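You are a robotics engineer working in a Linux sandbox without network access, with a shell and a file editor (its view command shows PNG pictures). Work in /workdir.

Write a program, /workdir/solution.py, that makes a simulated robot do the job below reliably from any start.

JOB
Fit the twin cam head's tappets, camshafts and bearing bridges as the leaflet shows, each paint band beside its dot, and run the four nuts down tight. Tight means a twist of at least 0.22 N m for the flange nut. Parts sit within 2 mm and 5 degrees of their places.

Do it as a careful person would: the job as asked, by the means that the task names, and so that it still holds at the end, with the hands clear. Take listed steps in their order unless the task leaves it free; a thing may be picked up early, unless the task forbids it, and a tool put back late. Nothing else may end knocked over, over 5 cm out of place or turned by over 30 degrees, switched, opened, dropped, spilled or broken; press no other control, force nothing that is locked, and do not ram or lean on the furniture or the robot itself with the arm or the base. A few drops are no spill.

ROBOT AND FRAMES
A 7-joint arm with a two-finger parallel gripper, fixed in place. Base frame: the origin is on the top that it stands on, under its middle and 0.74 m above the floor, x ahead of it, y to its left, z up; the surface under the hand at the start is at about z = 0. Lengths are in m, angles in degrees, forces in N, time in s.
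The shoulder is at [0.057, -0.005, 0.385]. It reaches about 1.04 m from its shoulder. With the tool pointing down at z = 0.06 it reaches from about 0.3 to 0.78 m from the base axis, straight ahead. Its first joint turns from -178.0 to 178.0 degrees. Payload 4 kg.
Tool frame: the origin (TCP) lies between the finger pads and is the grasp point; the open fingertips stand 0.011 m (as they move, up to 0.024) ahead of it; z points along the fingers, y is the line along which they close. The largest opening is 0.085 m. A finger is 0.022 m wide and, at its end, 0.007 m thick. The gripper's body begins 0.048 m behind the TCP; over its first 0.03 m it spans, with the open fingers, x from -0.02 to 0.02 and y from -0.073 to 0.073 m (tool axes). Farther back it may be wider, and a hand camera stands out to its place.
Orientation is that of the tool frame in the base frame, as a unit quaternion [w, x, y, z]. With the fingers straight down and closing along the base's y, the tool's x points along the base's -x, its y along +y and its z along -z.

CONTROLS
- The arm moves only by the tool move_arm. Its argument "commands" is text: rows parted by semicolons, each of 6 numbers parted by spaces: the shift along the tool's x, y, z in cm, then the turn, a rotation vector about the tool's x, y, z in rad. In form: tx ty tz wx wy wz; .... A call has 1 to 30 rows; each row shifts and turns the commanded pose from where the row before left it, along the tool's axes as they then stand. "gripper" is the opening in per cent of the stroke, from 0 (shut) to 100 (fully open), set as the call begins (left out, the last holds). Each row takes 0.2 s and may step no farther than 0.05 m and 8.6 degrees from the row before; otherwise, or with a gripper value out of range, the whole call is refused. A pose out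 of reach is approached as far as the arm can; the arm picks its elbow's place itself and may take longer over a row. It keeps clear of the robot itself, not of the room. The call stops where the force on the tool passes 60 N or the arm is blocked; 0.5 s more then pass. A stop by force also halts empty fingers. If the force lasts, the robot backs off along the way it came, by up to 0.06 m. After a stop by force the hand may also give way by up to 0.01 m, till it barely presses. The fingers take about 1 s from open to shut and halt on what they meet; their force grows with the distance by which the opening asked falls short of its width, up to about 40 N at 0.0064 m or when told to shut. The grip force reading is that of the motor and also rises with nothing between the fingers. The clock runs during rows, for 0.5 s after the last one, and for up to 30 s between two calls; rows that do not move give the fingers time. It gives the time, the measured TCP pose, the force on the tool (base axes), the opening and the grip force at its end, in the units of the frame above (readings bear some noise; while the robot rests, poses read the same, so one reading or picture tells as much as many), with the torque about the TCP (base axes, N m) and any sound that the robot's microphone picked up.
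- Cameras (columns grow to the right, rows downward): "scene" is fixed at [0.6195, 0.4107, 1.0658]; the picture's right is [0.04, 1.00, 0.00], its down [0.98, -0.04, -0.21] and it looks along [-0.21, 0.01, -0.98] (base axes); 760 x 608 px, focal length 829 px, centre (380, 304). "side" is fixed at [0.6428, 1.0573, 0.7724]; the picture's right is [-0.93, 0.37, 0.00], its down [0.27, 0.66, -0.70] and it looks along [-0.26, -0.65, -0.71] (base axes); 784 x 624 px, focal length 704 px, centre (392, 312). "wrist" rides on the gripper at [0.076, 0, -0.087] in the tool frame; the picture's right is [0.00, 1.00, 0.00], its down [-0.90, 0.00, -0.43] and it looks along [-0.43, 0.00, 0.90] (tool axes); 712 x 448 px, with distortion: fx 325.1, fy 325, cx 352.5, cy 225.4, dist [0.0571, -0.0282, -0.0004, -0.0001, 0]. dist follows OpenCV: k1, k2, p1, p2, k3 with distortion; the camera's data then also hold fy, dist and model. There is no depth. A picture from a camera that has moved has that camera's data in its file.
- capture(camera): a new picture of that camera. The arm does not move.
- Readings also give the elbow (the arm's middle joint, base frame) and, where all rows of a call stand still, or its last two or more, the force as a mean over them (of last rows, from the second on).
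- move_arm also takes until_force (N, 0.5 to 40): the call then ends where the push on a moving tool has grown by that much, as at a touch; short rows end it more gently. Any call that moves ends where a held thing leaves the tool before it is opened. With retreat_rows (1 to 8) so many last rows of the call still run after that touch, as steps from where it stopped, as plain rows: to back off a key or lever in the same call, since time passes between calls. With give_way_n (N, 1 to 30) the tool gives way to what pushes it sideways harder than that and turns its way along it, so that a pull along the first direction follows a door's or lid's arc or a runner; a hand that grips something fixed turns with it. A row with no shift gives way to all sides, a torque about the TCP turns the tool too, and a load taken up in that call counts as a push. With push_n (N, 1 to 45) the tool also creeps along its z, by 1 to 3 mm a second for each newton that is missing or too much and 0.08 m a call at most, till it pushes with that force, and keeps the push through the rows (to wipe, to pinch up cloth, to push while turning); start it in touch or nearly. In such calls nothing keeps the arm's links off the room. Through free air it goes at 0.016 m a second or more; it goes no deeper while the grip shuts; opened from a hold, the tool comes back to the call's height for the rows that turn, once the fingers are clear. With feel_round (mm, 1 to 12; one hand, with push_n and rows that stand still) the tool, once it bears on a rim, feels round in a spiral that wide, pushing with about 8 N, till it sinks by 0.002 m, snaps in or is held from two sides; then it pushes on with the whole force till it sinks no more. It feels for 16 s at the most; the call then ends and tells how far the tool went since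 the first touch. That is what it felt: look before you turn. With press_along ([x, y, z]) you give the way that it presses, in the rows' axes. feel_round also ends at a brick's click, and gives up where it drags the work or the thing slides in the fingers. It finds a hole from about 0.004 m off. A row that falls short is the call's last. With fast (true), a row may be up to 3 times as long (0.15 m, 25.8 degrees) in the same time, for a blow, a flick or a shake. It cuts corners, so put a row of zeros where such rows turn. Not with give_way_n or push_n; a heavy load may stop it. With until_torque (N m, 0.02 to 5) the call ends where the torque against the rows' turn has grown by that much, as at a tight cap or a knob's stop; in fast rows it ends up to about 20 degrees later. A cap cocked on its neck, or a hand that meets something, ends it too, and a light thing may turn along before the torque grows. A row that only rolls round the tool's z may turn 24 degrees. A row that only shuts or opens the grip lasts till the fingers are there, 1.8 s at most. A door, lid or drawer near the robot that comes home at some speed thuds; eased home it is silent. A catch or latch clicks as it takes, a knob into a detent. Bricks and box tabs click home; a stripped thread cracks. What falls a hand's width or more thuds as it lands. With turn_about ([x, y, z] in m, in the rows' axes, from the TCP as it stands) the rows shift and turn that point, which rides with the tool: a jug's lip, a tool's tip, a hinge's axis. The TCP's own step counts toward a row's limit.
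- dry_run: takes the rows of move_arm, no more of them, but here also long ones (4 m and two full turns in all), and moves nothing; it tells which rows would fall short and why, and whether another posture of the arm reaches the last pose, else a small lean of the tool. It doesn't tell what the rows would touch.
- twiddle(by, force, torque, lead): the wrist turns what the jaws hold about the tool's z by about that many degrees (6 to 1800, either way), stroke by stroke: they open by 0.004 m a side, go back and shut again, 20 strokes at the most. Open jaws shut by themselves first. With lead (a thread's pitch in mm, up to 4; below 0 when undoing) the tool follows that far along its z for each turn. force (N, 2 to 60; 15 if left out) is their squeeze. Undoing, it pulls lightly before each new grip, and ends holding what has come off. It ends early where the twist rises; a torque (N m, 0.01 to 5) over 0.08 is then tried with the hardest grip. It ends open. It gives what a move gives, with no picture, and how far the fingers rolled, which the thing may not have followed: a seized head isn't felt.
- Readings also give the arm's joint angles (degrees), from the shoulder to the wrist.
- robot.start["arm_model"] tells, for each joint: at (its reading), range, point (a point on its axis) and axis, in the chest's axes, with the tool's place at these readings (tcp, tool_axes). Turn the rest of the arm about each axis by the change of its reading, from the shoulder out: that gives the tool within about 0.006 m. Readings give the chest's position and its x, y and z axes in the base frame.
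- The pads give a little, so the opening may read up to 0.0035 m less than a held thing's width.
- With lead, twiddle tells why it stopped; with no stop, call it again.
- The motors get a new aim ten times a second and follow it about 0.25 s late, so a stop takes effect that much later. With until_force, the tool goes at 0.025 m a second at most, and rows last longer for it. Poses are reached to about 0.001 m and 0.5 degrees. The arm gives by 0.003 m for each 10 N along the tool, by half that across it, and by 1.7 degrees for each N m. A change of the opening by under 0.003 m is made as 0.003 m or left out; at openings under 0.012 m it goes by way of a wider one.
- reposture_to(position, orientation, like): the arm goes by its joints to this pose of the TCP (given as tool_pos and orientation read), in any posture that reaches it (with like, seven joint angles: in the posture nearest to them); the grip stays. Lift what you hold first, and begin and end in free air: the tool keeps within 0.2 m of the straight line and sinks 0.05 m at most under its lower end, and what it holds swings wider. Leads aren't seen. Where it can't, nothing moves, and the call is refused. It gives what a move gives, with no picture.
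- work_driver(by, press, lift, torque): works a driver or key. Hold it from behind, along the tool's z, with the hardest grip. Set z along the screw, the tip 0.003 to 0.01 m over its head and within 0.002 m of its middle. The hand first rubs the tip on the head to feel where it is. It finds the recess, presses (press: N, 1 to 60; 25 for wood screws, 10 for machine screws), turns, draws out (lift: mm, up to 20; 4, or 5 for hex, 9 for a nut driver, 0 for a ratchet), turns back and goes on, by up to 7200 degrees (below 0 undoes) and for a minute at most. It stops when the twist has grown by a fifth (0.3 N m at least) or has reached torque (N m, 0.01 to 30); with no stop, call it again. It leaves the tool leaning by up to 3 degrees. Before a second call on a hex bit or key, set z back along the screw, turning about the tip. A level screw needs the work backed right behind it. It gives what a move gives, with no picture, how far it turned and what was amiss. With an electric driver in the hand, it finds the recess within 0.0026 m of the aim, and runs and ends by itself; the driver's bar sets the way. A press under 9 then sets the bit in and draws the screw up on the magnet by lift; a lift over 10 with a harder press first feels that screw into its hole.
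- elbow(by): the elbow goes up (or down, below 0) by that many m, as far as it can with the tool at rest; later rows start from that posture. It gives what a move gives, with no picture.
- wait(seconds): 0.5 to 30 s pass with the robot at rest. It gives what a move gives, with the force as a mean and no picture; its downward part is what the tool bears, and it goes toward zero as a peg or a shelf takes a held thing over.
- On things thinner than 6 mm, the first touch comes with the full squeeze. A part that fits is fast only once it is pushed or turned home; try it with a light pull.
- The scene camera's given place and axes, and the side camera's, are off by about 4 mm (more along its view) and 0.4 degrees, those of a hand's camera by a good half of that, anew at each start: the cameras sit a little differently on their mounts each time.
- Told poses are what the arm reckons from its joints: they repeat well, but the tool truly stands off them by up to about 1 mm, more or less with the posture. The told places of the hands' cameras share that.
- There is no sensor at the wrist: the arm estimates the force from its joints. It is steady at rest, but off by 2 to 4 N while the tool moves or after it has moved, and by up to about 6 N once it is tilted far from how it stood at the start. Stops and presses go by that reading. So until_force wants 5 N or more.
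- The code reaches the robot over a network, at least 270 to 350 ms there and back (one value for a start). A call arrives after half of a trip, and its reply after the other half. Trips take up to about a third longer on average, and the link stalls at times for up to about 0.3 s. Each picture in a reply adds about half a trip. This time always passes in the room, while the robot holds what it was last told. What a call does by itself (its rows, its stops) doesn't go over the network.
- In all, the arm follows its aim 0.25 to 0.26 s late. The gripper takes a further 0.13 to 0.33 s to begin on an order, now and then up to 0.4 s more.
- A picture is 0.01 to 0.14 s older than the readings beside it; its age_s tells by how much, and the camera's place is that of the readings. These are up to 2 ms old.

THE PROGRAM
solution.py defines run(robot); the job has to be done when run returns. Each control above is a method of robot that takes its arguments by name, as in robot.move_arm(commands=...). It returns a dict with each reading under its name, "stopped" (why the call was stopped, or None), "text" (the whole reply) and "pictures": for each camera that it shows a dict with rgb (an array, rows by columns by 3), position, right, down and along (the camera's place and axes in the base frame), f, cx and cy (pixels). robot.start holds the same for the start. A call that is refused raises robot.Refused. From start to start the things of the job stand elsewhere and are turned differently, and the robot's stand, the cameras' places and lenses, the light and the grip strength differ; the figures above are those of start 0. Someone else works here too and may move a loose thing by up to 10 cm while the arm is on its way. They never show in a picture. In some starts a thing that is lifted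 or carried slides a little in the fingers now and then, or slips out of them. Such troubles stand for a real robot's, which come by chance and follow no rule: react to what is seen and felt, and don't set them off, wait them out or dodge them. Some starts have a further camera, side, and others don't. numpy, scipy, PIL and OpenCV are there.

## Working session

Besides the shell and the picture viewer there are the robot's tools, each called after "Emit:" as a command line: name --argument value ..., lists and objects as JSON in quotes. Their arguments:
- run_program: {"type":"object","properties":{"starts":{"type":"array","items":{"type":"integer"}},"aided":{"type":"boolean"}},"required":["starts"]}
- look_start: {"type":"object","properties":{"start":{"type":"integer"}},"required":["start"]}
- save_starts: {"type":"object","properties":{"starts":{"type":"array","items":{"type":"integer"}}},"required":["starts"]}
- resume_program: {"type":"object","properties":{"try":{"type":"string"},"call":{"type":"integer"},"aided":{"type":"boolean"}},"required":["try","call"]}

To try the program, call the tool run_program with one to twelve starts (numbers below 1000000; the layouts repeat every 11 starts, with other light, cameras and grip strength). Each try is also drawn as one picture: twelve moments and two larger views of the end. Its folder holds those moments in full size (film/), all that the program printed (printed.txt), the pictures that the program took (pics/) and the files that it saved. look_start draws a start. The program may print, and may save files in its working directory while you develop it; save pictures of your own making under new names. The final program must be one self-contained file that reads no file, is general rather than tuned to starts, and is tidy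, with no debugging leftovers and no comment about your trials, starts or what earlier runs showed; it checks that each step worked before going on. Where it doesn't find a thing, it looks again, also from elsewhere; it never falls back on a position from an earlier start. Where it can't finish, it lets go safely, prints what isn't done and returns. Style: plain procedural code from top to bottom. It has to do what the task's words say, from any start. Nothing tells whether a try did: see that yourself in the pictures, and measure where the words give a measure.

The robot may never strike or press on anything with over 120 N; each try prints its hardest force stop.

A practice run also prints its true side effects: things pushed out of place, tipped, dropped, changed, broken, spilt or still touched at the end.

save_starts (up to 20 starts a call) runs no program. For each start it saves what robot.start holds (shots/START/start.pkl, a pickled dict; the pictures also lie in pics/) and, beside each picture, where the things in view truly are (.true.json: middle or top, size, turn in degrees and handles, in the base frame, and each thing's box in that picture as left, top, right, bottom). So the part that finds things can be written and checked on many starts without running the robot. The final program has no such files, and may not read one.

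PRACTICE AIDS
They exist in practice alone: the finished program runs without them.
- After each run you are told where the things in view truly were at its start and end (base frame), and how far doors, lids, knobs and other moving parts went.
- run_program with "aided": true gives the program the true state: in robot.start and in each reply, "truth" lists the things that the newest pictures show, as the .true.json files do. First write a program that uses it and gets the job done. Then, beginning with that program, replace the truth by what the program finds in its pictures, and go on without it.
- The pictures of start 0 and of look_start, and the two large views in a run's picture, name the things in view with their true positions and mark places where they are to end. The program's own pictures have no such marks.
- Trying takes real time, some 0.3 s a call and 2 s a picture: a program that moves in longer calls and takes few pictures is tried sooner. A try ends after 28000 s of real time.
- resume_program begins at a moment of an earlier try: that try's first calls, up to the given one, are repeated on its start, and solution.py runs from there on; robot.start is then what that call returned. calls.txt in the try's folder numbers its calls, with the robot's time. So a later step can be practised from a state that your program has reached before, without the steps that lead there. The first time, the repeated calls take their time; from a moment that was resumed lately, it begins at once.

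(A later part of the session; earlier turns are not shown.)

Emit:
run_program --starts '[1,3,4,5,8,10,13,18]'

```text
start 1: the program ran to its end; ended at 299 s after 202 calls; force stops 0; side effects: none; picture: runs/016_start1/film.png
truly, at the start (base frame, m): twin cam head middle [0.387, 0.413, 0.058], turned 171.0 degrees; inlet tappet middle [0.328, 0.011, 0.017], turned 100.0 degrees; inlet tappet middle [0.319, 0.061, 0.017], turned 100.0 degrees; inlet tappet middle [0.311, 0.11, 0.017], turned 100.0 degrees; inlet tappet middle [0.302, 0.159, 0.017], turned 100.0 degrees; inlet camshaft middle [0.318, 0.678, 0.032], turned 85.0 degrees; exhaust tappet middle [0.382, 0.021, 0.017], turned 100.0 degrees; exhaust tappet middle [0.373, 0.07, 0.017], turned 100.0 degrees; exhaust tappet middle [0.365, 0.119, 0.017], turned 100.0 degrees; exhaust tappet middle [0.356, 0.169, 0.017], turned 100.0 degrees; exhaust camshaft middle [0.374, 0.673, 0.032], turned 85.0 degrees; bearing bridge middle [0.41, 0.625, 0.014], turned -5.0 degrees; bearing bridge middle [0.444, 0.622, 0.014], turned -5.0 degrees; flange nut middle [0.436, 0.03, 0.015], turned 100.0 degrees; flange nut middle [0.428, 0.08, 0.015], turned 100.0 degrees; flange nut middle [0.419, 0.129, 0.015], turned 100.0 degrees
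truly, at the end (base frame, m): twin cam head middle [0.387, 0.413, 0.058], turned 171.0 degrees; inlet tappet middle [0.308, 0.397, 0.058], turned 91.0 degrees; inlet tappet middle [0.348, 0.391, 0.058], turned 136.0 degrees; inlet tappet middle [0.417, 0.381, 0.058], turned 121.0 degrees; inlet tappet middle [0.457, 0.374, 0.058], turned -104.0 degrees; inlet camshaft middle [0.375, 0.387, 0.086], turned 171.0 degrees; exhaust tappet middle [0.317, 0.453, 0.058], turned 92.0 degrees; exhaust tappet middle [0.357, 0.446, 0.058], turned 151.0 degrees; exhaust tappet middle [0.425, 0.436, 0.058], turned 135.0 degrees; exhaust tappet middle [0.466, 0.43, 0.058], turned -88.0 degrees; exhaust camshaft middle [0.383, 0.442, 0.086], turned 171.0 degrees; bearing bridge middle [0.41, 0.625, 0.014], turned -5.0 degrees; bearing bridge middle [0.444, 0.622, 0.014], turned -5.0 degrees; flange nut middle [0.436, 0.03, 0.015], turned 100.0 degrees; flange nut middle [0.427, 0.08, 0.015], turned 100.0 degrees; flange nut middle [0.419, 0.129, 0.015], turned 100.0 degrees
Not done: the bridge at x = -102 mm, y = 0 mm on the head.
Not done: the bridge at x = 102 mm, y = 0 mm on the head.
Not done: the nut at x = -102 mm, y = -47 mm on the head.
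Not done: the nut at x = -102 mm, y = 47 mm on the head.
Not done: the nut at x = 102 mm, y = -47 mm on the head.
Not done: the nut at x = 102 mm, y = 47 mm on the head.
robot time 299, calls 202, pics 63, real 525

start 3: the program ran to its end; ended at 1043 s after 566 calls; force stops 0; side effects: none; picture: runs/016_start3/film.png
truly, at the start (base frame, m): twin cam head middle [0.36, 0.333, 0.058], turned 91.0 degrees; inlet tappet middle [0.298, -0.052, 0.017], turned 86.0 degrees; inlet tappet middle [0.302, -0.002, 0.017], turned 86.0 degrees; inlet tappet middle [0.305, 0.048, 0.017], turned 86.0 degrees; inlet tappet middle [0.309, 0.098, 0.017], turned 86.0 degrees; inlet camshaft middle [0.314, 0.629, 0.032], turned 92.0 degrees; exhaust tappet middle [0.353, -0.056, 0.017], turned 86.0 degrees; exhaust tappet middle [0.357, -0.006, 0.017], turned 86.0 degrees; exhaust tappet middle [0.36, 0.044, 0.017], turned 86.0 degrees; exhaust tappet middle [0.364, 0.094, 0.017], turned 86.0 degrees; exhaust camshaft middle [0.37, 0.631, 0.032], turned 92.0 degrees; bearing bridge middle [0.411, 0.587, 0.014], turned 2.0 degrees; bearing bridge middle [0.445, 0.588, 0.014], turned 2.0 degrees; flange nut middle [0.408, -0.06, 0.015], turned 86.0 degrees; flange nut middle [0.412, -0.01, 0.015], turned 86.0 degrees; flange nut middle [0.415, 0.04, 0.015], turned 86.0 degrees
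truly, at the end (base frame, m): twin cam head middle [0.373, 0.327, 0.058], turned 89.0 degrees; inlet tappet middle [0.346, 0.403, 0.058], turned 70.0 degrees; inlet tappet middle [0.346, 0.362, 0.058], turned 117.0 degrees; inlet tappet middle [0.345, 0.293, 0.058], turned 116.0 degrees; inlet tappet middle [0.345, 0.252, 0.058], turned 160.0 degrees; inlet camshaft middle [0.345, 0.334, 0.086], turned 89.0 degrees; exhaust tappet middle [0.402, 0.402, 0.058], turned 130.0 degrees; exhaust tappet middle [0.401, 0.361, 0.058], turned 161.0 degrees; exhaust tappet middle [0.401, 0.292, 0.058], turned 116.0 degrees; exhaust tappet middle [0.4, 0.251, 0.058], turned 176.0 degrees; exhaust camshaft middle [0.401, 0.334, 0.086], turned 89.0 degrees; bearing bridge middle [0.372, 0.224, 0.095], turned 89.0 degrees; bearing bridge middle [0.374, 0.43, 0.095], turned -91.0 degrees; flange nut middle [0.422, 0.43, 0.108], turned -169.0 degrees; flange nut middle [0.325, 0.225, 0.108], turned -170.0 degrees; flange nut middle [0.42, 0.224, 0.108], turned 101.0 degrees
robot time 1042, calls 566, pics 129, real 1968

start 4: the program ran to its end; ended at 697 s after 414 calls; force stops 0; side effects: none; picture: runs/016_start4/film.png
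truly, at the start (base frame, m): twin cam head middle [0.338, 0.327, 0.058], turned -102.0 degrees; inlet tappet middle [0.708, 0.281, 0.017], turned -179.0 degrees; inlet tappet middle [0.658, 0.279, 0.017], turned -179.0 degrees; inlet tappet middle [0.608, 0.278, 0.017], turned -179.0 degrees; inlet tappet middle [0.558, 0.277, 0.017], turned -179.0 degrees; inlet camshaft middle [0.014, 0.28, 0.032], turned -172.0 degrees; exhaust tappet middle [0.707, 0.336, 0.017], turned -179.0 degrees; exhaust tappet middle [0.657, 0.334, 0.017], turned -179.0 degrees; exhaust tappet middle [0.607, 0.333, 0.017], turned -179.0 degrees; exhaust tappet middle [0.557, 0.332, 0.017], turned -179.0 degrees; exhaust camshaft middle [0.006, 0.335, 0.032], turned -172.0 degrees; bearing bridge middle [0.045, 0.381, 0.014], turned 98.0 degrees; bearing bridge middle [0.041, 0.415, 0.014], turned 98.0 degrees; flange nut middle [0.705, 0.391, 0.015], turned -179.0 degrees; flange nut middle [0.655, 0.389, 0.015], turned -179.0 degrees; flange nut middle [0.605, 0.388, 0.015], turned -179.0 degrees
truly, at the end (base frame, m): twin cam head middle [0.337, 0.327, 0.058], turned -102.0 degrees; inlet tappet middle [0.349, 0.248, 0.058], turned -43.0 degrees; inlet tappet middle [0.358, 0.288, 0.058], turned -161.0 degrees; inlet tappet middle [0.372, 0.355, 0.058], turned -161.0 degrees; inlet tappet middle [0.38, 0.395, 0.058], turned -161.0 degrees; inlet camshaft middle [0.363, 0.315, 0.086], turned -102.0 degrees; exhaust tappet middle [0.294, 0.259, 0.058], turned -12.0 degrees; exhaust tappet middle [0.303, 0.299, 0.058], turned -113.0 degrees; exhaust tappet middle [0.317, 0.367, 0.058], turned -161.0 degrees; exhaust tappet middle [0.326, 0.407, 0.058], turned 79.0 degrees;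 exhaust camshaft middle [0.309, 0.326, 0.086], turned -102.0 degrees; bearing bridge middle [0.359, 0.428, 0.095], turned 78.0 degrees; bearing bridge middle [0.316, 0.227, 0.095], turned 78.0 degrees; flange nut middle [0.704, 0.39, 0.015], turned -178.0 degrees; flange nut middle [0.654, 0.389, 0.015], turned -178.0 degrees; flange nut middle [0.405, 0.418, 0.108], turned -180.0 degrees
Not done: the nut at x = 102 mm, y = -47 mm on the head.
Not done: the nut at x = 102 mm, y = 47 mm on the head.
robot time 697, calls 414, pics 107, real 1289

start 5: the program ran to its end; ended at 940 s after 512 calls; force stops 0; side effects: none; picture: runs/016_start5/film.png
truly, at the start (base frame, m): twin cam head middle [0.363, 0.289, 0.058], turned 156.0 degrees; inlet tappet middle [0.333, -0.07, 0.017], turned 101.0 degrees; inlet tappet middle [0.324, -0.021, 0.017], turned 101.0 degrees; inlet tappet middle [0.314, 0.028, 0.017], turned 101.0 degrees; inlet tappet middle [0.304, 0.077, 0.017], turned 101.0 degrees; inlet camshaft middle [0.317, 0.645, 0.032], turned 97.0 degrees; exhaust tappet middle [0.387, -0.059, 0.017], turned 101.0 degrees; exhaust tappet middle [0.378, -0.01, 0.017], turned 101.0 degrees; exhaust tappet middle [0.368, 0.039, 0.017], turned 101.0 degrees; exhaust tappet middle [0.358, 0.088, 0.017], turned 101.0 degrees; exhaust camshaft middle [0.373, 0.652, 0.032], turned 97.0 degrees; bearing bridge middle [0.418, 0.612, 0.014], turned 7.0 degrees; bearing bridge middle [0.452, 0.616, 0.014], turned 7.0 degrees; flange nut middle [0.441, -0.049, 0.015], turned 101.0 degrees; flange nut middle [0.432, 0.0, 0.015], turned 101.0 degrees; flange nut middle [0.422, 0.049, 0.015], turned 101.0 degrees
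truly, at the end (base frame, m): twin cam head middle [0.373, 0.296, 0.058], turned 154.0 degrees; inlet tappet middle [0.293, 0.304, 0.058], turned 45.0 degrees; inlet tappet middle [0.33, 0.286, 0.058], turned 136.0 degrees; inlet tappet middle [0.392, 0.256, 0.058], turned 135.0 degrees; inlet tappet middle [0.428, 0.238, 0.058], turned -121.0 degrees; inlet camshaft middle [0.354, 0.274, 0.086], turned 154.0 degrees; exhaust tappet middle [0.317, 0.354, 0.058], turned 75.0 degrees; exhaust tappet middle [0.354, 0.336, 0.058], turned -180.0 degrees; exhaust tappet middle [0.416, 0.306, 0.058], turned 135.0 degrees; exhaust tappet middle [0.453, 0.288, 0.058], turned -105.0 degrees; exhaust camshaft middle [0.379, 0.324, 0.086], turned 154.0 degrees; bearing bridge middle [0.466, 0.251, 0.095], turned -26.0 degrees; bearing bridge middle [0.28, 0.341, 0.095], turned 154.0 degrees; flange nut middle [0.259, 0.298, 0.108], turned 143.0 degrees; flange nut middle [0.301, 0.384, 0.108], turned 54.0 degrees; flange nut middle [0.444, 0.208, 0.108], turned 83.0 degrees
robot time 940, calls 512, pics 128, real 1740

start 8: the program ran to its end; ended at 330 s after 201 calls; force stops 7, the hardest at 65 N; side effects: none; picture: runs/016_start8/film.png
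truly, at the start (base frame, m): twin cam head middle [0.244, 0.327, 0.058], turned 78.0 degrees; inlet tappet middle [0.698, 0.304, 0.017], turned -160.0 degrees; inlet tappet middle [0.651, 0.287, 0.017], turned -160.0 degrees; inlet tappet middle [0.604, 0.27, 0.017], turned -160.0 degrees; inlet tappet middle [0.556, 0.253, 0.017], turned -160.0 degrees; inlet camshaft middle [-0.013, 0.25, 0.032], turned 174.0 degrees; exhaust tappet middle [0.679, 0.356, 0.017], turned -160.0 degrees; exhaust tappet middle [0.632, 0.339, 0.017], turned -160.0 degrees; exhaust tappet middle [0.585, 0.322, 0.017], turned -160.0 degrees; exhaust tappet middle [0.538, 0.305, 0.017], turned -160.0 degrees; exhaust camshaft middle [-0.008, 0.305, 0.032], turned 174.0 degrees; bearing bridge middle [0.042, 0.34, 0.014], turned 84.0 degrees; bearing bridge middle [0.045, 0.374, 0.014], turned 84.0 degrees; flange nut middle [0.661, 0.407, 0.015], turned -160.0 degrees; flange nut middle [0.614, 0.391, 0.015], turned -160.0 degrees; flange nut middle [0.567, 0.374, 0.015], turned -160.0 degrees
truly, at the end (base frame, m): twin cam head middle [0.244, 0.327, 0.058], turned 78.0 degrees; inlet tappet middle [0.232, 0.407, 0.058], turned -82.0 degrees; inlet tappet middle [0.224, 0.367, 0.058], turned -128.0 degrees; inlet tappet middle [0.21, 0.299, 0.058], turned -127.0 degrees; inlet tappet middle [0.202, 0.259, 0.058], turned -82.0 degrees; inlet camshaft middle [-0.013, 0.25, 0.032], turned 174.0 degrees; exhaust tappet middle [0.287, 0.396, 0.058], turned -142.0 degrees; exhaust tappet middle [0.279, 0.356, 0.058], turned -96.0 degrees; exhaust tappet middle [0.265, 0.288, 0.058], turned -141.0 degrees; exhaust tappet middle [0.257, 0.248, 0.058], turned -127.0 degrees; exhaust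 camshaft middle [-0.008, 0.305, 0.032], turned 174.0 degrees; bearing bridge middle [0.042, 0.34, 0.014], turned 84.0 degrees; bearing bridge middle [0.045, 0.374, 0.014], turned 84.0 degrees; flange nut middle [0.661, 0.407, 0.015], turned -161.0 degrees; flange nut middle [0.614, 0.39, 0.015], turned -161.0 degrees; flange nut middle [0.566, 0.374, 0.015], turned -161.0 degrees
Not done: the inlet camshaft at x = 0 mm, y = 28 mm on the head.
Not done: the exhaust camshaft at x = 0 mm, y = -28 mm on the head.
Not done: the bridge at x = -102 mm, y = 0 mm on the head.
Not done: the bridge at x = 102 mm, y = 0 mm on the head.
Not done: the nut at x = -102 mm, y = -47 mm on the head.
Not done: the nut at x = -102 mm, y = 47 mm on the head.
Not done: the nut at x = 102 mm, y = -47 mm on the head.
Not done: the nut at x = 102 mm, y = 47 mm on the head.
robot time 330, calls 201, pics 67, real 553

start 10: the program ran to its end; ended at 177 s after 114 calls; force stops 0; side effects: none; picture: runs/016_start10/film.png
truly, at the start (base frame, m): twin cam head middle [0.321, 0.405, 0.058], turned 175.0 degrees; inlet tappet middle [0.719, 0.319, 0.017], turned -177.0 degrees; inlet tappet middle [0.669, 0.316, 0.017], turned -177.0 degrees; inlet tappet middle [0.619, 0.313, 0.017], turned -177.0 degrees; inlet tappet middle [0.57, 0.31, 0.017], turned -177.0 degrees; inlet camshaft middle [0.033, 0.323, 0.032], turned -169.0 degrees; exhaust tappet middle [0.716, 0.374, 0.017], turned -177.0 degrees; exhaust tappet middle [0.666, 0.371, 0.017], turned -177.0 degrees; exhaust tappet middle [0.616, 0.368, 0.017], turned -177.0 degrees; exhaust tappet middle [0.566, 0.365, 0.017], turned -177.0 degrees; exhaust camshaft middle [0.022, 0.378, 0.032], turned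 -169.0 degrees; bearing bridge middle [0.058, 0.427, 0.014], turned 101.0 degrees; bearing bridge middle [0.052, 0.46, 0.014], turned 101.0 degrees; flange nut middle [0.713, 0.429, 0.015], turned -177.0 degrees; flange nut middle [0.663, 0.426, 0.015], turned -177.0 degrees; flange nut middle [0.613, 0.423, 0.015], turned -177.0 degrees
truly, at the end (base frame, m): twin cam head middle [0.321, 0.405, 0.058], turned 175.0 degrees; inlet tappet middle [0.456, 0.338, 0.014], turned 70.0 degrees; inlet tappet middle [0.284, 0.38, 0.058], turned -151.0 degrees; inlet tappet middle [0.353, 0.375, 0.058], turned -151.0 degrees; inlet tappet middle [0.394, 0.371, 0.058], turned -2.0 degrees; inlet camshaft middle [0.033, 0.323, 0.032], turned -169.0 degrees; exhaust tappet middle [0.716, 0.373, 0.017], turned -177.0 degrees; exhaust tappet middle [0.666, 0.37, 0.017], turned -177.0 degrees; exhaust tappet middle [0.616, 0.367, 0.017], turned -177.0 degrees; exhaust tappet middle [0.566, 0.365, 0.017], turned -177.0 degrees; exhaust camshaft middle [0.022, 0.378, 0.032], turned -169.0 degrees; bearing bridge middle [0.058, 0.427, 0.014], turned 101.0 degrees; bearing bridge middle [0.052, 0.46, 0.014], turned 101.0 degrees; flange nut middle [0.713, 0.428, 0.015], turned -177.0 degrees; flange nut middle [0.663, 0.425, 0.015], turned -177.0 degrees; flange nut middle [0.613, 0.422, 0.015], turned -177.0 degrees
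Not done: the inlet tappet at x = 75 mm, y = 28 mm on the head.
Not done: the exhaust tappet at x = -75 mm, y = -28 mm on the head.
Not done: the exhaust tappet at x = -34 mm, y = -28 mm on the head.
Not done: the exhaust tappet at x = 34 mm, y = -28 mm on the head.
Not done: the exhaust tappet at x = 75 mm, y = -28 mm on the head.
Not done: the inlet camshaft at x = 0 mm, y = 28 mm on the head.
Not done: the exhaust camshaft at x = 0 mm, y = -28 mm on the head.
Not done: the bridge at x = -102 mm, y = 0 mm on the head.
Not done: the bridge at x = 102 mm, y = 0 mm on the head.
Not done: the nut at x = -102 mm, y = -47 mm on the head.
Not done: the nut at x = -102 mm, y = 47 mm on the head.
Not done: the nut at x = 102 mm, y = -47 mm on the head.
Not done: the nut at x = 102 mm, y = 47 mm on the head.
robot time 177, calls 114, pics 37, real 296

start 13: the program ran to its end; ended at 1008 s after 676 calls; force stops 0; side effects: none; picture: runs/016_start13/film.png
truly, at the start (base frame, m): twin cam head middle [0.343, 0.312, 0.058], turned 169.0 degrees; inlet tappet middle [0.736, 0.28, 0.017], turned -167.0 degrees; inlet tappet middle [0.688, 0.269, 0.017], turned -167.0 degrees; inlet tappet middle [0.639, 0.258, 0.017], turned -167.0 degrees; inlet tappet middle [0.59, 0.246, 0.017], turned -167.0 degrees; inlet camshaft middle [0.036, 0.265, 0.032], turned 172.0 degrees; exhaust tappet middle [0.724, 0.334, 0.017], turned -167.0 degrees; exhaust tappet middle [0.675, 0.323, 0.017], turned -167.0 degrees; exhaust tappet middle [0.627, 0.311, 0.017], turned -167.0 degrees; exhaust tappet middle [0.578, 0.3, 0.017], turned -167.0 degrees; exhaust camshaft middle [0.043, 0.32, 0.032], turned 172.0 degrees; bearing bridge middle [0.094, 0.353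, 0.014], turned 82.0 degrees; bearing bridge middle [0.099, 0.387, 0.014], turned 82.0 degrees; flange nut middle [0.711, 0.388, 0.015], turned -167.0 degrees; flange nut middle [0.663, 0.376, 0.015], turned -167.0 degrees; flange nut middle [0.614, 0.365, 0.015], turned -167.0 degrees
truly, at the end (base frame, m): twin cam head middle [0.348, 0.318, 0.058], turned 168.0 degrees; inlet tappet middle [0.269, 0.307, 0.058], turned 31.0 degrees; inlet tappet middle [0.309, 0.298, 0.058], turned -149.0 degrees; inlet tappet middle [0.376, 0.284, 0.058], turned -149.0 degrees; inlet tappet middle [0.416, 0.275, 0.058], turned -149.0 degrees; inlet camshaft middle [0.336, 0.292, 0.086], turned 168.0 degrees; exhaust tappet middle [0.28, 0.361, 0.058], turned 1.0 degrees; exhaust tappet middle [0.32, 0.353, 0.058], turned -134.0 degrees; exhaust tappet middle [0.388, 0.338, 0.058], turned -149.0 degrees; exhaust tappet middle [0.428, 0.33, 0.058], turned 1.0 degrees; exhaust camshaft middle [0.347, 0.347, 0.086], turned 168.0 degrees; bearing bridge middle [0.449, 0.297, 0.095], turned -12.0 degrees; bearing bridge middle [0.248, 0.34, 0.095], turned 168.0 degrees; flange nut middle [0.71, 0.387, 0.015], turned -166.0 degrees; flange nut middle [0.257, 0.386, 0.108], turned 125.0 degrees; flange nut middle [0.439, 0.25, 0.108], turned -175.0 degrees
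Not done: the nut at x = 102 mm, y = 47 mm on the head.
robot time 1008, calls 676, pics 131, real 1924

start 18: the program ran to its end; ended at 964 s after 541 calls; force stops 0; side effects: none; picture: runs/016_start18/film.png
truly, at the start (base frame, m): twin cam head middle [0.259, 0.321, 0.058], turned -107.0 degrees; inlet tappet middle [0.674, 0.251, 0.017], turned 170.0 degrees; inlet tappet middle [0.625, 0.259, 0.017], turned 170.0 degrees; inlet tappet middle [0.575, 0.268, 0.017], turned 170.0 degrees; inlet tappet middle [0.526, 0.277, 0.017], turned 170.0 degrees; inlet camshaft middle [-0.023, 0.271, 0.032], turned -177.0 degrees; exhaust tappet middle [0.683, 0.305, 0.017], turned 170.0 degrees; exhaust tappet middle [0.634, 0.314, 0.017], turned 170.0 degrees; exhaust tappet middle [0.585, 0.322, 0.017], turned 170.0 degrees; exhaust tappet middle [0.536, 0.331, 0.017], turned 170.0 degrees; exhaust camshaft middle [-0.026, 0.327, 0.032], turned -177.0 degrees; bearing bridge middle [0.017, 0.37, 0.014], turned 93.0 degrees; bearing bridge middle [0.016, 0.404, 0.014], turned 93.0 degrees; flange nut middle [0.693, 0.359, 0.015], turned 170.0 degrees; flange nut middle [0.644, 0.368, 0.015], turned 170.0 degrees; flange nut middle [0.594, 0.376, 0.015], turned 170.0 degrees
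truly, at the end (base frame, m): twin cam head middle [0.257, 0.322, 0.058], turned -108.0 degrees; inlet tappet middle [0.26, 0.242, 0.058], turned -178.0 degrees; inlet tappet middle [0.273, 0.281, 0.058], turned -163.0 degrees; inlet tappet middle [0.294, 0.347, 0.058], turned -118.0 degrees; inlet tappet middle [0.307, 0.386, 0.058], turned -178.0 degrees; inlet camshaft middle [0.281, 0.307, 0.086], turned -108.0 degrees; exhaust tappet middle [0.207, 0.259, 0.058], turned -118.0 degrees; exhaust tappet middle [0.219, 0.298, 0.058], turned -163.0 degrees; exhaust tappet middle [0.241, 0.364, 0.058], turned -163.0 degrees; exhaust tappet middle [0.254, 0.403, 0.058], turned -164.0 degrees; exhaust camshaft middle [0.228, 0.325, 0.086], turned -108.0 degrees; bearing bridge middle [0.289, 0.421, 0.095], turned 72.0 degrees; bearing bridge middle [0.225, 0.225, 0.095], turned 72.0 degrees; flange nut middle [0.27, 0.21, 0.108], turned -151.0 degrees; flange nut middle [0.18, 0.239, 0.108], turned -151.0 degrees; flange nut middle [0.334, 0.406, 0.108], turned 179.0 degrees
robot time 964, calls 541, pics 128, real 1814
```

```bash
cd /workdir; grep -n "fit_part inlet camshaft" -A200 runs/016_start8/log.txt | grep -v "pic wrist" | cut -c1-330 | head -24
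```

```text
307:> fit_part inlet camshaft <[ 0. 28. 86.] y0.0>
308-  > find_part inlet camshaft None
309-    #158 pic scene settle[0. 0. 0.] e[-0.   0.1 -0.3]
310-    < tray_in  [606.2 337.    6. ]
311-    < tray_in  [-11.2 317.5   6. ]
312-    > survey [-11.2 317.5   6. ] [inlet camshaft exhaust camshaft bridge]
313-      #159 t248.6 13r <[-17.4 326.3 253. ] y121.4 l[ 0.1 -0.1]> e[-0.9  0.1  0.1] F[ 0.  -0.8 -0.3] T0.16 g28.4/0 j7 -6  
315-      < parts_in  [{exhaust camshaft <[  0.9 305.2  32. ] y174.3> n181 s0.96 m0.54 d[-0.5  1.2  0. ] [ 0.   0.  -1.7]}]
316-      < parts_in  [{bridge <[ 42.6 341.2  23. ] y-5.7> n108 s1.00 m0.86 d[ 0.1 -0.3  0. ] [-0.  -0.   0.2]} {bridge <[ 46.  375.1  23. ] y-5.7> n108 s1.00 m0.86 d[ 0.2 -0.3  0. ] [-0.  -0.   0.2]}]
317-    < survey  None
318-    > survey [ -6.  374.2   0. ] ..
319-      #161 t251.3 3r <[-10.9 382.9 252.7] y118.2 l[0.  0.2]> e[-0.1 -0.4 -0.2] F[-0.3 -1.6  0.8] T0.15 g28.4/0 j7 -7  
321-      < parts_in  [{bridge <[ 42.5 340.7  23. ] y-5.7> n108 s1.00 m0.87 d[-0. -0.  0.] [-0.  -0.   0.1]} {bridge <[ 45.9 374.6  23. ] y-5.7> n108 s1.00 m0.86 d[0.2 0.  0. ] [-0.  -0.   0.2]}]
322-    < survey  None
323-    > survey [-184.3  291.1    0. ] ..
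324-      #163 t255.3 7r <[-193.2  296.8  252.7] y147.4 l[0. 0.]> e[-0.3  0.3 -0.2] F[-0.9  0.6  0.2] T0.17 g28.4/0 j7 -17  
326-      < parts_in  [{exhaust camshaft <[-64.6 389.6  32. ] y-4.4> n150 s0.80 m0.42 d[-1.6 -2.   0. ] [ 0.   0.  -0.4]}]
327-    < survey  None
328-    > survey [190.  357.1   0. ] ..
329-      #165 t259.8 11r <[191.  366.8 252.7] y87.0 l[0. 0.]> e[ 0.5 -0.5 -0.2] F[-1.5 -0.7  0.9] T0.28 g28.4/0 j7 -8  
331-      < parts_in  [{exhaust camshaft <[  0.1 305.   32. ] y171.9> n157 s0.84 m0.43 d[-2.5  2.1 -0. ] [-0.   0.  -0.1]}]
332-      < parts_in  [{bridge <[ 45.9 374.2  23. ] y174.2> n108 s1.00 m0.83 d[0.2 0.4 0. ] [ 0. -0.  0.]} {bridge <[ 42.4 340.4  23. ] y174.2> n108 s1.00 m0.82 d[0.1 0.3 0. ] [ 0.  -0.   0.1]}]
333-    < survey  None
334-    > survey [-152.1  582.6    0. ] ..
```

```bash
cd /workdir && sed -n '28,75p' runs/016_start10/log.txt | cut -c1-280
```

```text
  < parts_in  [{bridge <[ 51.8 460.2  23. ] y-168.6> n108 s1.00 m0.86 d[-0.  -0.2  0. ] [-0. -0. -0.]} {bridge <[ 58.4 426.9  23. ] y-168.7> n108 s1.00 m0.86 d[ 0.3 -0.1  0. ] [-0. -0.  0.]}]
< survey  None
> survey [647.2 378.4   6. ] [inlet tappet exhaust tappet nut]
  #13 t23.8 16r <[647.3 367.6 251.8] y-88.4 l[-0.2 -0.2]> e[-0.2 -0.7 -1. ] F[-0.7 -0.1  1. ] T-0.07 g85.3/0 j7 -106  
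  #14 pic wrist settle[-0.1  0.2  0.4] e[-0.2 -0.  -0.1]
  < parts_in  [{inlet tappet <[569.8 310.4  29. ] y0.0> n48 s1.00 m0.79 d[-0.2 -0.3  0. ] [0. 0. 0.]} {inlet tappet <[719. 319.  29.] y0.0> n48 s1.00 m0.78 d[0.1 0.4 0. ] [ 0. -0.  0.]} {inlet tappet <[619.7 313.1  29. ] y-0.0> n48 s1.00 m0.77 d[-0.2  0.1  0. ] [-0.  0. -0.]} {in
  < parts_in  [{exhaust tappet <[715.9 373.8  29. ] y-0.0> n48 s1.00 m0.69 d[ 0.3 -0.2  0. ] [ 0. -0. -0.]} {exhaust tappet <[566.5 365.2  29. ] y0.0> n48 s1.00 m0.66 d[-0.2 -0.1  0. ] [0. 0. 0.]} {exhaust tappet <[666.2 371.   29. ] y0.0> n46 s0.96 m0.63 d[0.4 0.1 0. ] [ 0. -0. 
  < parts_in  [{nut <[713.2 429.   19. ] y35.5> n54 s1.00 m0.81 d[0.2 0.1 0. ] [ 0.  -0.  -0.5]} {nut <[563.  420.7  19. ] y35.6> n52 s0.96 m0.75 d[-0.  0.  0.] [ 0.  -0.  -0.4]} {nut <[663.  426.3  19. ] y30.3> n52 s0.96 m0.73 d[-0.3  0.1  0. ] [ 0.  -0.   0.3]} {nut <[613.1 423
< survey  None
> fit_part inlet tappet <[-75.  28.  70.] y0.0>
  #15 t26.6 1r <[647.3 367.7 252. ] y-88.4 l[-0.3 -0.2]> e[-0.1 -0.1 -0.3] F[-0.8 -0.1  1. ] T-0.07 g37.4/0 j7 -106 gap=0.0370 
  < plan_for  {grip=<[ 0.   0.  16.8] y0.0 l[0. 0.]> take=<[569.8 310.4  29. ] y0.0> put=<[-75.  28.  70.] y0.0>}
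  > pick {inlet tappet <[569.8 310.4  29. ] y0.0> n48 s1.00 m0.79 d[-0.2 -0.3  0. ] [0. 0. 0.]} {grip=<[ 0.   0.  16.8] y0.0 l[0. 0.]> take=<[569.8 310.4  29. ] y0.0> put=<[-75.  28.  70.] y0.0>}
    #18 t30.6 12r <[569.5 311.2 169.2] y0.0 l[0. 0.]> e[-0.2  0.8 -0.8] F[-1.3  0.4 -0.8] T0.02 g37.4/0 j7 0  
    #19 pic wrist settle[ 0.2 -0.3  0.4] e[-0.   0.2 -0.2]
    < fit pick {inlet tappet <[570.1 310.5  29.1] y0.0> n48 s1.00 m0.74 d[0.4 0.1 0.1] [-0.  0.  0.]}
    #20 t32.7 4r <[569.8 309.7  80.8] y-0.1 l[-0.1 -0. ]> e[-0.3 -0.8 -0.9] F[-1.9 -1.7  0. ] T0.10 g37.4/0 j7 3  
    #21 pic wrist settle[0.1 0.4 0.1] e[-0.1 -0.2 -0.4]
    < fit pick {inlet tappet <[570.  310.7  29.6] y0.0> n95 s0.99 m0.75 d[-0.1  0.1  0.6] [-0.  0.  0.]}
    #22 t35.9 9r <[569.8 310.3  44.8] y0.0 l[-0.1  0. ]> e[-0.3 -0.4 -1. ] F[-1.1 -0.8  0.7] T-0.01 g37.4/0 j7 3 until_force=7 
    < lower_to  -0.0010
    #23 t37.5 1r <[569.9 310.6  45.6] y-0.1 l[-0.1 -0. ]> e[-0.2 -0.1 -0.2] F[-1.4 -1.1  1. ] T-0.04 g28.1/43 j7 3 gap=0 
  < pick  True
  > insert <[-75.  28.  70.] y0.0>
    #24 t43.7 27r <[393.4 371.6 169.6] y175.1 l[-0.1  0.1]> e[-0.2 -0.4 -0.4] F[-0.3  0.2 -1. ] T-0.05 g28.1/43 j7 140  
    #25 pic wrist settle[0.3 0.2 0.4] e[ 0.  -0.1 -0. ]
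    < fit measure_held {inlet tappet <[393.8 371.6 153.6] y175.2> n24 s0.92 m0.59 d[-0.4  0.1  0.2] [ 0.   0.1 -0. ]}
    < fit track_head {head <[321.1 406.1   0. ] y175.2> n247 s0.90 m0.79 d[-0.1 -0.   0. ] [-0.  0. -0.]}
    #26 t45.7 3r <[393.6 372.4 114.3] y174.8 l[-0.1  0.1]> e[ 0.2  0.3 -0. ] F[-1.5 -0.8 -1.4] T-0.06 g28.1/43 j7 142  
    #27 pic wrist settle[-0.1  0.2  0.2] e[0.1 0.2 0.1]
    < fit measure_held {inlet tappet <[393.6 372.3  98.5] y175.1> n23 s0.88 m0.55 d[0.1 0.1 0.2] [ 0.   0.1 -0. ]}
    < fit track_head {head <[321.4 406.2   0. ] y175.2> n169 s0.81 m0.78 d[-0.3 -0.1  0. ] [-0.  0. -0.]}
    #28 t47.4 1r <[394.2 371.7 106.6] y174.8 l[-0.1  0.1]> e[ 0.5 -0.6 -0.8] F[-0.4 -1.1 -1.7] T-0.23 g28.1/43 j7 142  
    #29 t49.5 6r <[393.7 372.2  86.6] y175.0 l[-0.1  0.1]> e[ 0.  -0.1  0.2] F[-1.  -0.9 -0.4] T0.03 g28.1/42 j7 142 until_force=8 
    < lower_to  0.0002
  < insert  True
  #30 t51.0 1r <[393.6 372.1  85.9] y175.0 l[-0.1  0.1]> e[-0.1 -0.2 -0.5] F[-1.  -1.1 -1.1] T0.07 g32.4/0 j7 142 gap=0.0325 
  #31 t52.2 2r <[393.7 371.8 121.6] y175.0 l[-0.1 -0. ]> e[ 0.  -0.5  0.2] F[-1.2  1.4 -2.4] T-0.12 g32.4/0 j7 142  
  #32 pic wrist settle[ 0.   0.  -0.2] e[ 0.  -0.2  0. ]
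  < fit track_head {head <[321.3 406.    0. ] y175.2> n189 s0.83 m0.78 d[0.1 0.2 0. ] [-0.  0. -0.]}
  < fit height_over {inlet tappet <[393.7 371.8  70.6] y175.2> n41 s0.85 m0.58 d[0.  0.  0.6] [-0.  0. -0.]}
  < height_over  0.0006
< fit_part  True
> fit_part inlet tappet <[-34.2  28.   70. ] y0.0>
  #33 t54.1 1r <[393.7 371.8 121.2] y175.0 l[-0.1  0.1]> e[-0.  -0.3 -0.1] F[-1.2  1.5 -2.3] T-0.10 g37.1/0 j7 142 gap=0.0370 
  < plan_for  {grip=<[ 0.   0.  16.8] y0.0 l[0. 0.]> take=<[619.7 313.1  29. ] y150.0> put=<[-34.2  28.   70. ] y0.0>}
  > pick {inlet tappet <[619.7 313.1  29. ] y-0.0> n48 s1.00 m0.77 d[-0.2  0.1  0. ] [-0.  0. -0.]} {grip=<[ 0.   0.  16.8] y0.0 l[0. 0.]> take=<[619.7 313.1  29. ] y150.0> put=<[-34.2  28.   70. ] y0.0>}
    #36 t57.8 10r <[620.  312.8 169.9] y150.2 l[0.  0.4]> e[ 0.3 -0.4 -0.1] F[-1.1 -1.7 -1.1] T-0.05 g37.1/0 j7 132  
```

```bash
cd /workdir && grep -n "fit_part inlet tappet <\[75" -A40 runs/016_start10/log.txt | cut -c1-280 | head -32; grep -n "held thing left" runs/016_*/log.txt | cut -c1-260; grep -h "sound\|thud" runs/016_*/log.txt | cut -c1-300 | head
```

```text
139:> fit_part inlet tappet <[75. 28. 70.] y0.0>
140-  #69 t104.7 1r <[285.1 379.7 124. ] y130.5 l[-0.1 -0. ]> e[-0.2 -0.2 -0.4] F[ 0.4 -0.7 -2.7] T-0.15 g37.1/0 j7 98 gap=0.0370 
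141-  < plan_for  {grip=<[ 2.4  0.  17.1] y0.0 l[-6.  0.]> take=<[719. 319.  29.] y150.0> put=<[75. 28. 70.] y180.0>}
142-  > pick {inlet tappet <[719. 319.  29.] y0.0> n48 s1.00 m0.78 d[0.1 0.4 0. ] [ 0. -0.  0.]} {grip=<[ 2.4  0.  17.1] y0.0 l[-6.  0.]> take=<[719. 319.  29.] y150.0> put=<[75. 28. 70.] y180.0>}
143-    #72 t110.2 15r <[717.4 320.5 170.2] y149.9 l[-5.9 -0.3]> e[0.6 0.4 0.2] F[-0.8  0.7 -2.5] T0.04 g37.1/0 j7 127  
144-    #73 pic wrist settle[-0.4  0.  -0.3] e[ 0.1  0.1 -0. ]
145-    < fit pick {inlet tappet <[718.8 319.7  29.1] y150.0> n48 s1.00 m0.76 d[ 0.5 -0.6  0.1] [0. 0. 0.]}
146-    #74 t112.3 4r <[716.1 321.3  81.5] y149.9 l[-5.9 -0.3]> e[-0.6  0.4 -0.5] F[-1.5  1.4 -0.1] T0.05 g37.1/0 j7 127  
147-    #75 pic wrist settle[-0.2  0.1  0.2] e[-0.4  0.2 -0.1]
148-    < fit pick {inlet tappet <[718.7 319.7  29.3] y150.0> n95 s0.99 m0.81 d[0.  0.1 0.3] [ 0.  0. -0.]}
149-    #76 t115.4 9r <[716.8 321.2  45.6] y149.9 l[-5.9 -0.3]> e[ 0.2  0.3 -0.5] F[-1.3  0.5  0.9] T0.05 g37.1/0 j7 128 until_force=7 
150-    < lower_to  -0.0005
151-    #77 t117.8 1r <[716.9 321.3  46. ] y149.9 l[-5.9 -0.3]> e[ 0.3  0.4 -0.1] F[-2.   0.1  2.8] T0.09 g27.4/42 j7 128 gap=0 
152-  < pick  True
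153-  > insert <[75. 28. 70.] y180.0>
154-    #78 t121.5 26r <[499.1 348.9 169.1] y78.4 l[-5.9 -0.2]> e[253.  -34.6  -0.9] F[-1.5 -1.3 -2.9] T0.01 g0.0/32 j7 59  heard: thud ; stopped in row 15: the held thing left the tool; the commanded pose is now the measured one
155-    #79 t124.8 12r <[246.  384.5 170.8] y-4.9 l[-5.7 -0.4]> e[-0.1  1.   0.8] F[ 0.5  1.1 -0.1] T0.15 g0.0/32 j7 -19  
156-  < insert  False
157-  > survey [719. 319.  29.] ..
158-    #80 t128.2 13r <[712.  305.  251.8] y-39.3 l[1.7 3.4]> e[-0.2 -0.4 -0.8] F[-2.2  0.  -1. ] T-0.04 g0.0/31 j7 -53  
159-    #81 pic wrist settle[-0.1 -0.6  0.5] e[-0.  -0.1 -0. ]
160-    < parts_in  [{exhaust tappet <[666.6 370.3  29. ] y-0.0> n45 s1.00 m0.68 d[-0.6 -0.1  0. ] [ 0.  0. -0.]} {exhaust tappet <[716.3 372.9  29. ] y0.0> n48 s1.00 m0.68 d[-0.2  0.2  0. ] [0. 0. 0.]}]
161-    < parts_in  [{nut <[713.1 428.6  19. ] y35.1> n54 s1.00 m0.77 d[-0.2  0.2  0. ] [ 0.  -0.  -0.9]} {nut <[663.2 425.9  19. ] y35.6> n49 s0.96 m0.72 d[-0.4 -0.   0. ] [ 0.   0.  -0.4]}]
162-  < survey  None
163-  > find_part inlet tappet [719. 319.  29.]
164-    > survey [719. 319.  29.] ..
165-      #82 t130.6 1r <[712.3 305.8 253.3] y-38.8 l[1.8 3.5]> e[0.  0.3 0.7] F[-2.4 -0.5 -1.3] T0.02 g0.0/32 j7 -53  
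166-      #83 pic wrist settle[-0.2 -0.4 -0.4] e[-0.1 -0.1  0.1]
167-      < parts_in  [{exhaust tappet <[716.1 373.   29. ] y0.0> n48 s1.00 m0.68 d[ 0.2 -0.2  0. ] [0. 0. 0.]} {exhaust tappet <[666.4 370.2  29. ] y-0.0> n48 s1.00 m0.66 d[-1.1  0.2  0. ] [ 0.  0. -0.]}]
168-      < parts_in  [{nut <[712.9 428.6  19. ] y34.9> n54 s1.00 m0.76 d[-0.3 -0.4  0. ] [ 0.  -0.  -1.1]}]
169-    < survey  None
170-    #84 pic scene settle[0. 0. 0.] e[-0.1 -0.1  0.1]
runs/016_start10/log.txt:154:    #78 t121.5 26r <[499.1 348.9 169.1] y78.4 l[-5.9 -0.2]> e[253.  -34.6  -0.9] F[-1.5 -1.3 -2.9] T0.01 g0.0/32 j7 59  heard: thud ; stopped in row 15: the held thing left the tool; the commanded pose is now the measured one
runs/016_start13/log.txt:357:    #220 t281.1 14r <[ 34.9 268.3 165.4] y-7.9 l[-0.1 -8.7]> e[-295.2  -21.9   -4.6] F[-1.4  0.1 -0.4] T-0.21 g0.0/26 j7 -107  stopped in row 5: the held thing left the tool; the commanded pose is now the measured one
    #78 t121.5 26r <[499.1 348.9 169.1] y78.4 l[-5.9 -0.2]> e[253.  -34.6  -0.9] F[-1.5 -1.3 -2.9] T0.01 g0.0/32 j7 59  heard: thud ; stopped in row 15: the held thing left the tool; the commanded pose is now the measured one
```

```bash
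cd /workdir && grep -n "stopped" runs/016_start8/log.txt | cut -c1-330; sed -n 20,30p runs/016_start8/log.txt | cut -c1-250
```

```text
373:      #185 t304.5 7r <[ 373.3 -206.8  254.5] y-22.1 l[ 0.4 -2.6]> e[60.8 90.3  1.6] F[0.2 3.  2.3] T0.17 g28.4/0 j7 2  stops so far: 1, the hardest at 65 N ; stopped in row 6: the force on the tool passed its limit at 65 N (the readings are from after the stop); the c
374:      #186 t305.8 4r <[ 372.1 -207.3  256. ] y-23.3 l[ 0.4 -2.7]> e[59.6 89.8  3.1] F[-0.8  2.1  2. ] T0.19 g28.4/0 j7 1  stops so far: 2, the hardest at 65 N ; stopped in row 3: the force on the tool passed its limit at 60 N (the readings are from after the stop); the c
375:      #187 t307.1 4r <[ 371.9 -209.4  257.5] y-24.3 l[ 0.9 -3.8]> e[59.4 87.7  4.6] F[0.5 1.7 2.3] T0.14 g28.4/0 j7 -1  stops so far: 3, the hardest at 65 N ; stopped in row 3: the force on the tool passed its limit at 64 N (the readings are from after the stop); the c
387:      #193 t318.7 7r <[ 648.1 -200.5  255.5] y-14.9 l[-0.2  1.8]> e[ 41.7 113.5   2.7] F[1.  2.2 1.9] T0.11 g28.1/0 j7 -1  the forearm leant on something, up to 21 N ; stops so far: 4, the hardest at 65 N ; stopped in row 6: the arm was blocked (hand on something outside); the commanded pose is now the measured one
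388:      #194 t320.8 5r <[ 651.  -203.8  256.9] y-16.9 l[ 0.8 -0.6]> e[ 44.6 110.2   4.1] F[-0.8  0.   0.7] T0.37 g28.4/0 j7 -2  the forearm leant on something, up to 30 N ; stops so far: 5, the hardest at 65 N ; stopped in row 5: the arm was blocked (hand on something outside); the commanded pose is now the measured one
389:      #195 t322.6 4r <[ 652.9 -203.1  257.7] y-17.0 l[ 1.6 -0.3]> e[ 46.5 110.9   4.9] F[-1.  -0.5  1.5] T0.12 g28.4/0 j7 0  stops so far: 6, the hardest at 65 N ; stopped in row 4: the force on the tool passed its limit at 60 N (the readings are from after the stop); the c
393:      #197 t325.2 10r <[ 634.2 -206.3  256.2] y-19.9 l[ 0.4 -3. ]> e[168.8 276.2   3.4] F[0.5 0.2 0.5] T0.18 g28.4/0 j7 -2  stops so far: 7, the hardest at 65 N ; stopped in row 4: the force on the tool passed its limit at 61 N (the readings are from after the stop); the c
394:      #198 t326.7 10r <[ 619.9 -210.   250.3] y-20.5 l[-0.5 -8. ]> e[154.5 272.5  -2.5] F[ -6.3 -11.8  -3.9] T0.16 g28.4/0 j7 -5  stops so far: 8, the hardest at 65 N ; stopped in row 4: the force on the tool passed its limit at 63 N (the readings are from after the stop); the c
395:      #199 t328.3 9r <[ 619.  -212.7  257. ] y-22.6 l[ 1.5 -6.9]> e[153.6 269.8   4.2] F[-0.5 -1.2  3.6] T0.07 g28.4/0 j7 -5  stops so far: 9, the hardest at 65 N ; stopped in row 4: the force on the tool passed its limit at 64 N (the readings are from after the stop); the c
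#10 pic scene settle[0. 0. 0.] e[-0.1  0.1 -0.1]
< tray_in  [606.4 337.4   6. ]
< tray_in  [ -8.5 317.2   6. ]
> survey [ -8.5 317.2   6. ] [inlet camshaft exhaust camshaft bridge]
  #11 t20.4 8r <[  0.9 313.8 253.3] y-20.6 l[0.1 0.1]> e[-0.2  0.2  0.5] F[-0.7  0.1  1. ] T0.31 g85.2/0 j7 -125  
  #12 pic wrist settle[ 0.4 -0.1 -0.2] e[ 0.1 -0.   0.1]
  < parts_in  [{exhaust camshaft <[  0.5 305.   32. ] y174.2> n169 s0.90 m0.55 d[-0.  -0.9  0. ] [ 0.  -0.   0.2]}]
  < parts_in  [{bridge <[ 46. 375.  23.] y-5.6> n108 s1.00 m0.86 d[ 0.2 -0.1  0. ] [ 0.   0.  -0.2]} {bridge <[ 42.6 341.   23. ] y174.4> n108 s1.00 m0.86 d[-0.1  0.1  0. ] [-0.  -0.  -0.2]}]
< survey  None
> survey [606.4 337.4   6. ] [inlet tappet exhaust tappet nut]
  #13 t26.1 17r <[606.6 326.5 253.1] y-89.4 l[-0.  -0.3]> e[ 0.2 -0.7  0.2] F[-1.8 -0.7  0.9] T0.31 g85.2/0 j7 -113  
```

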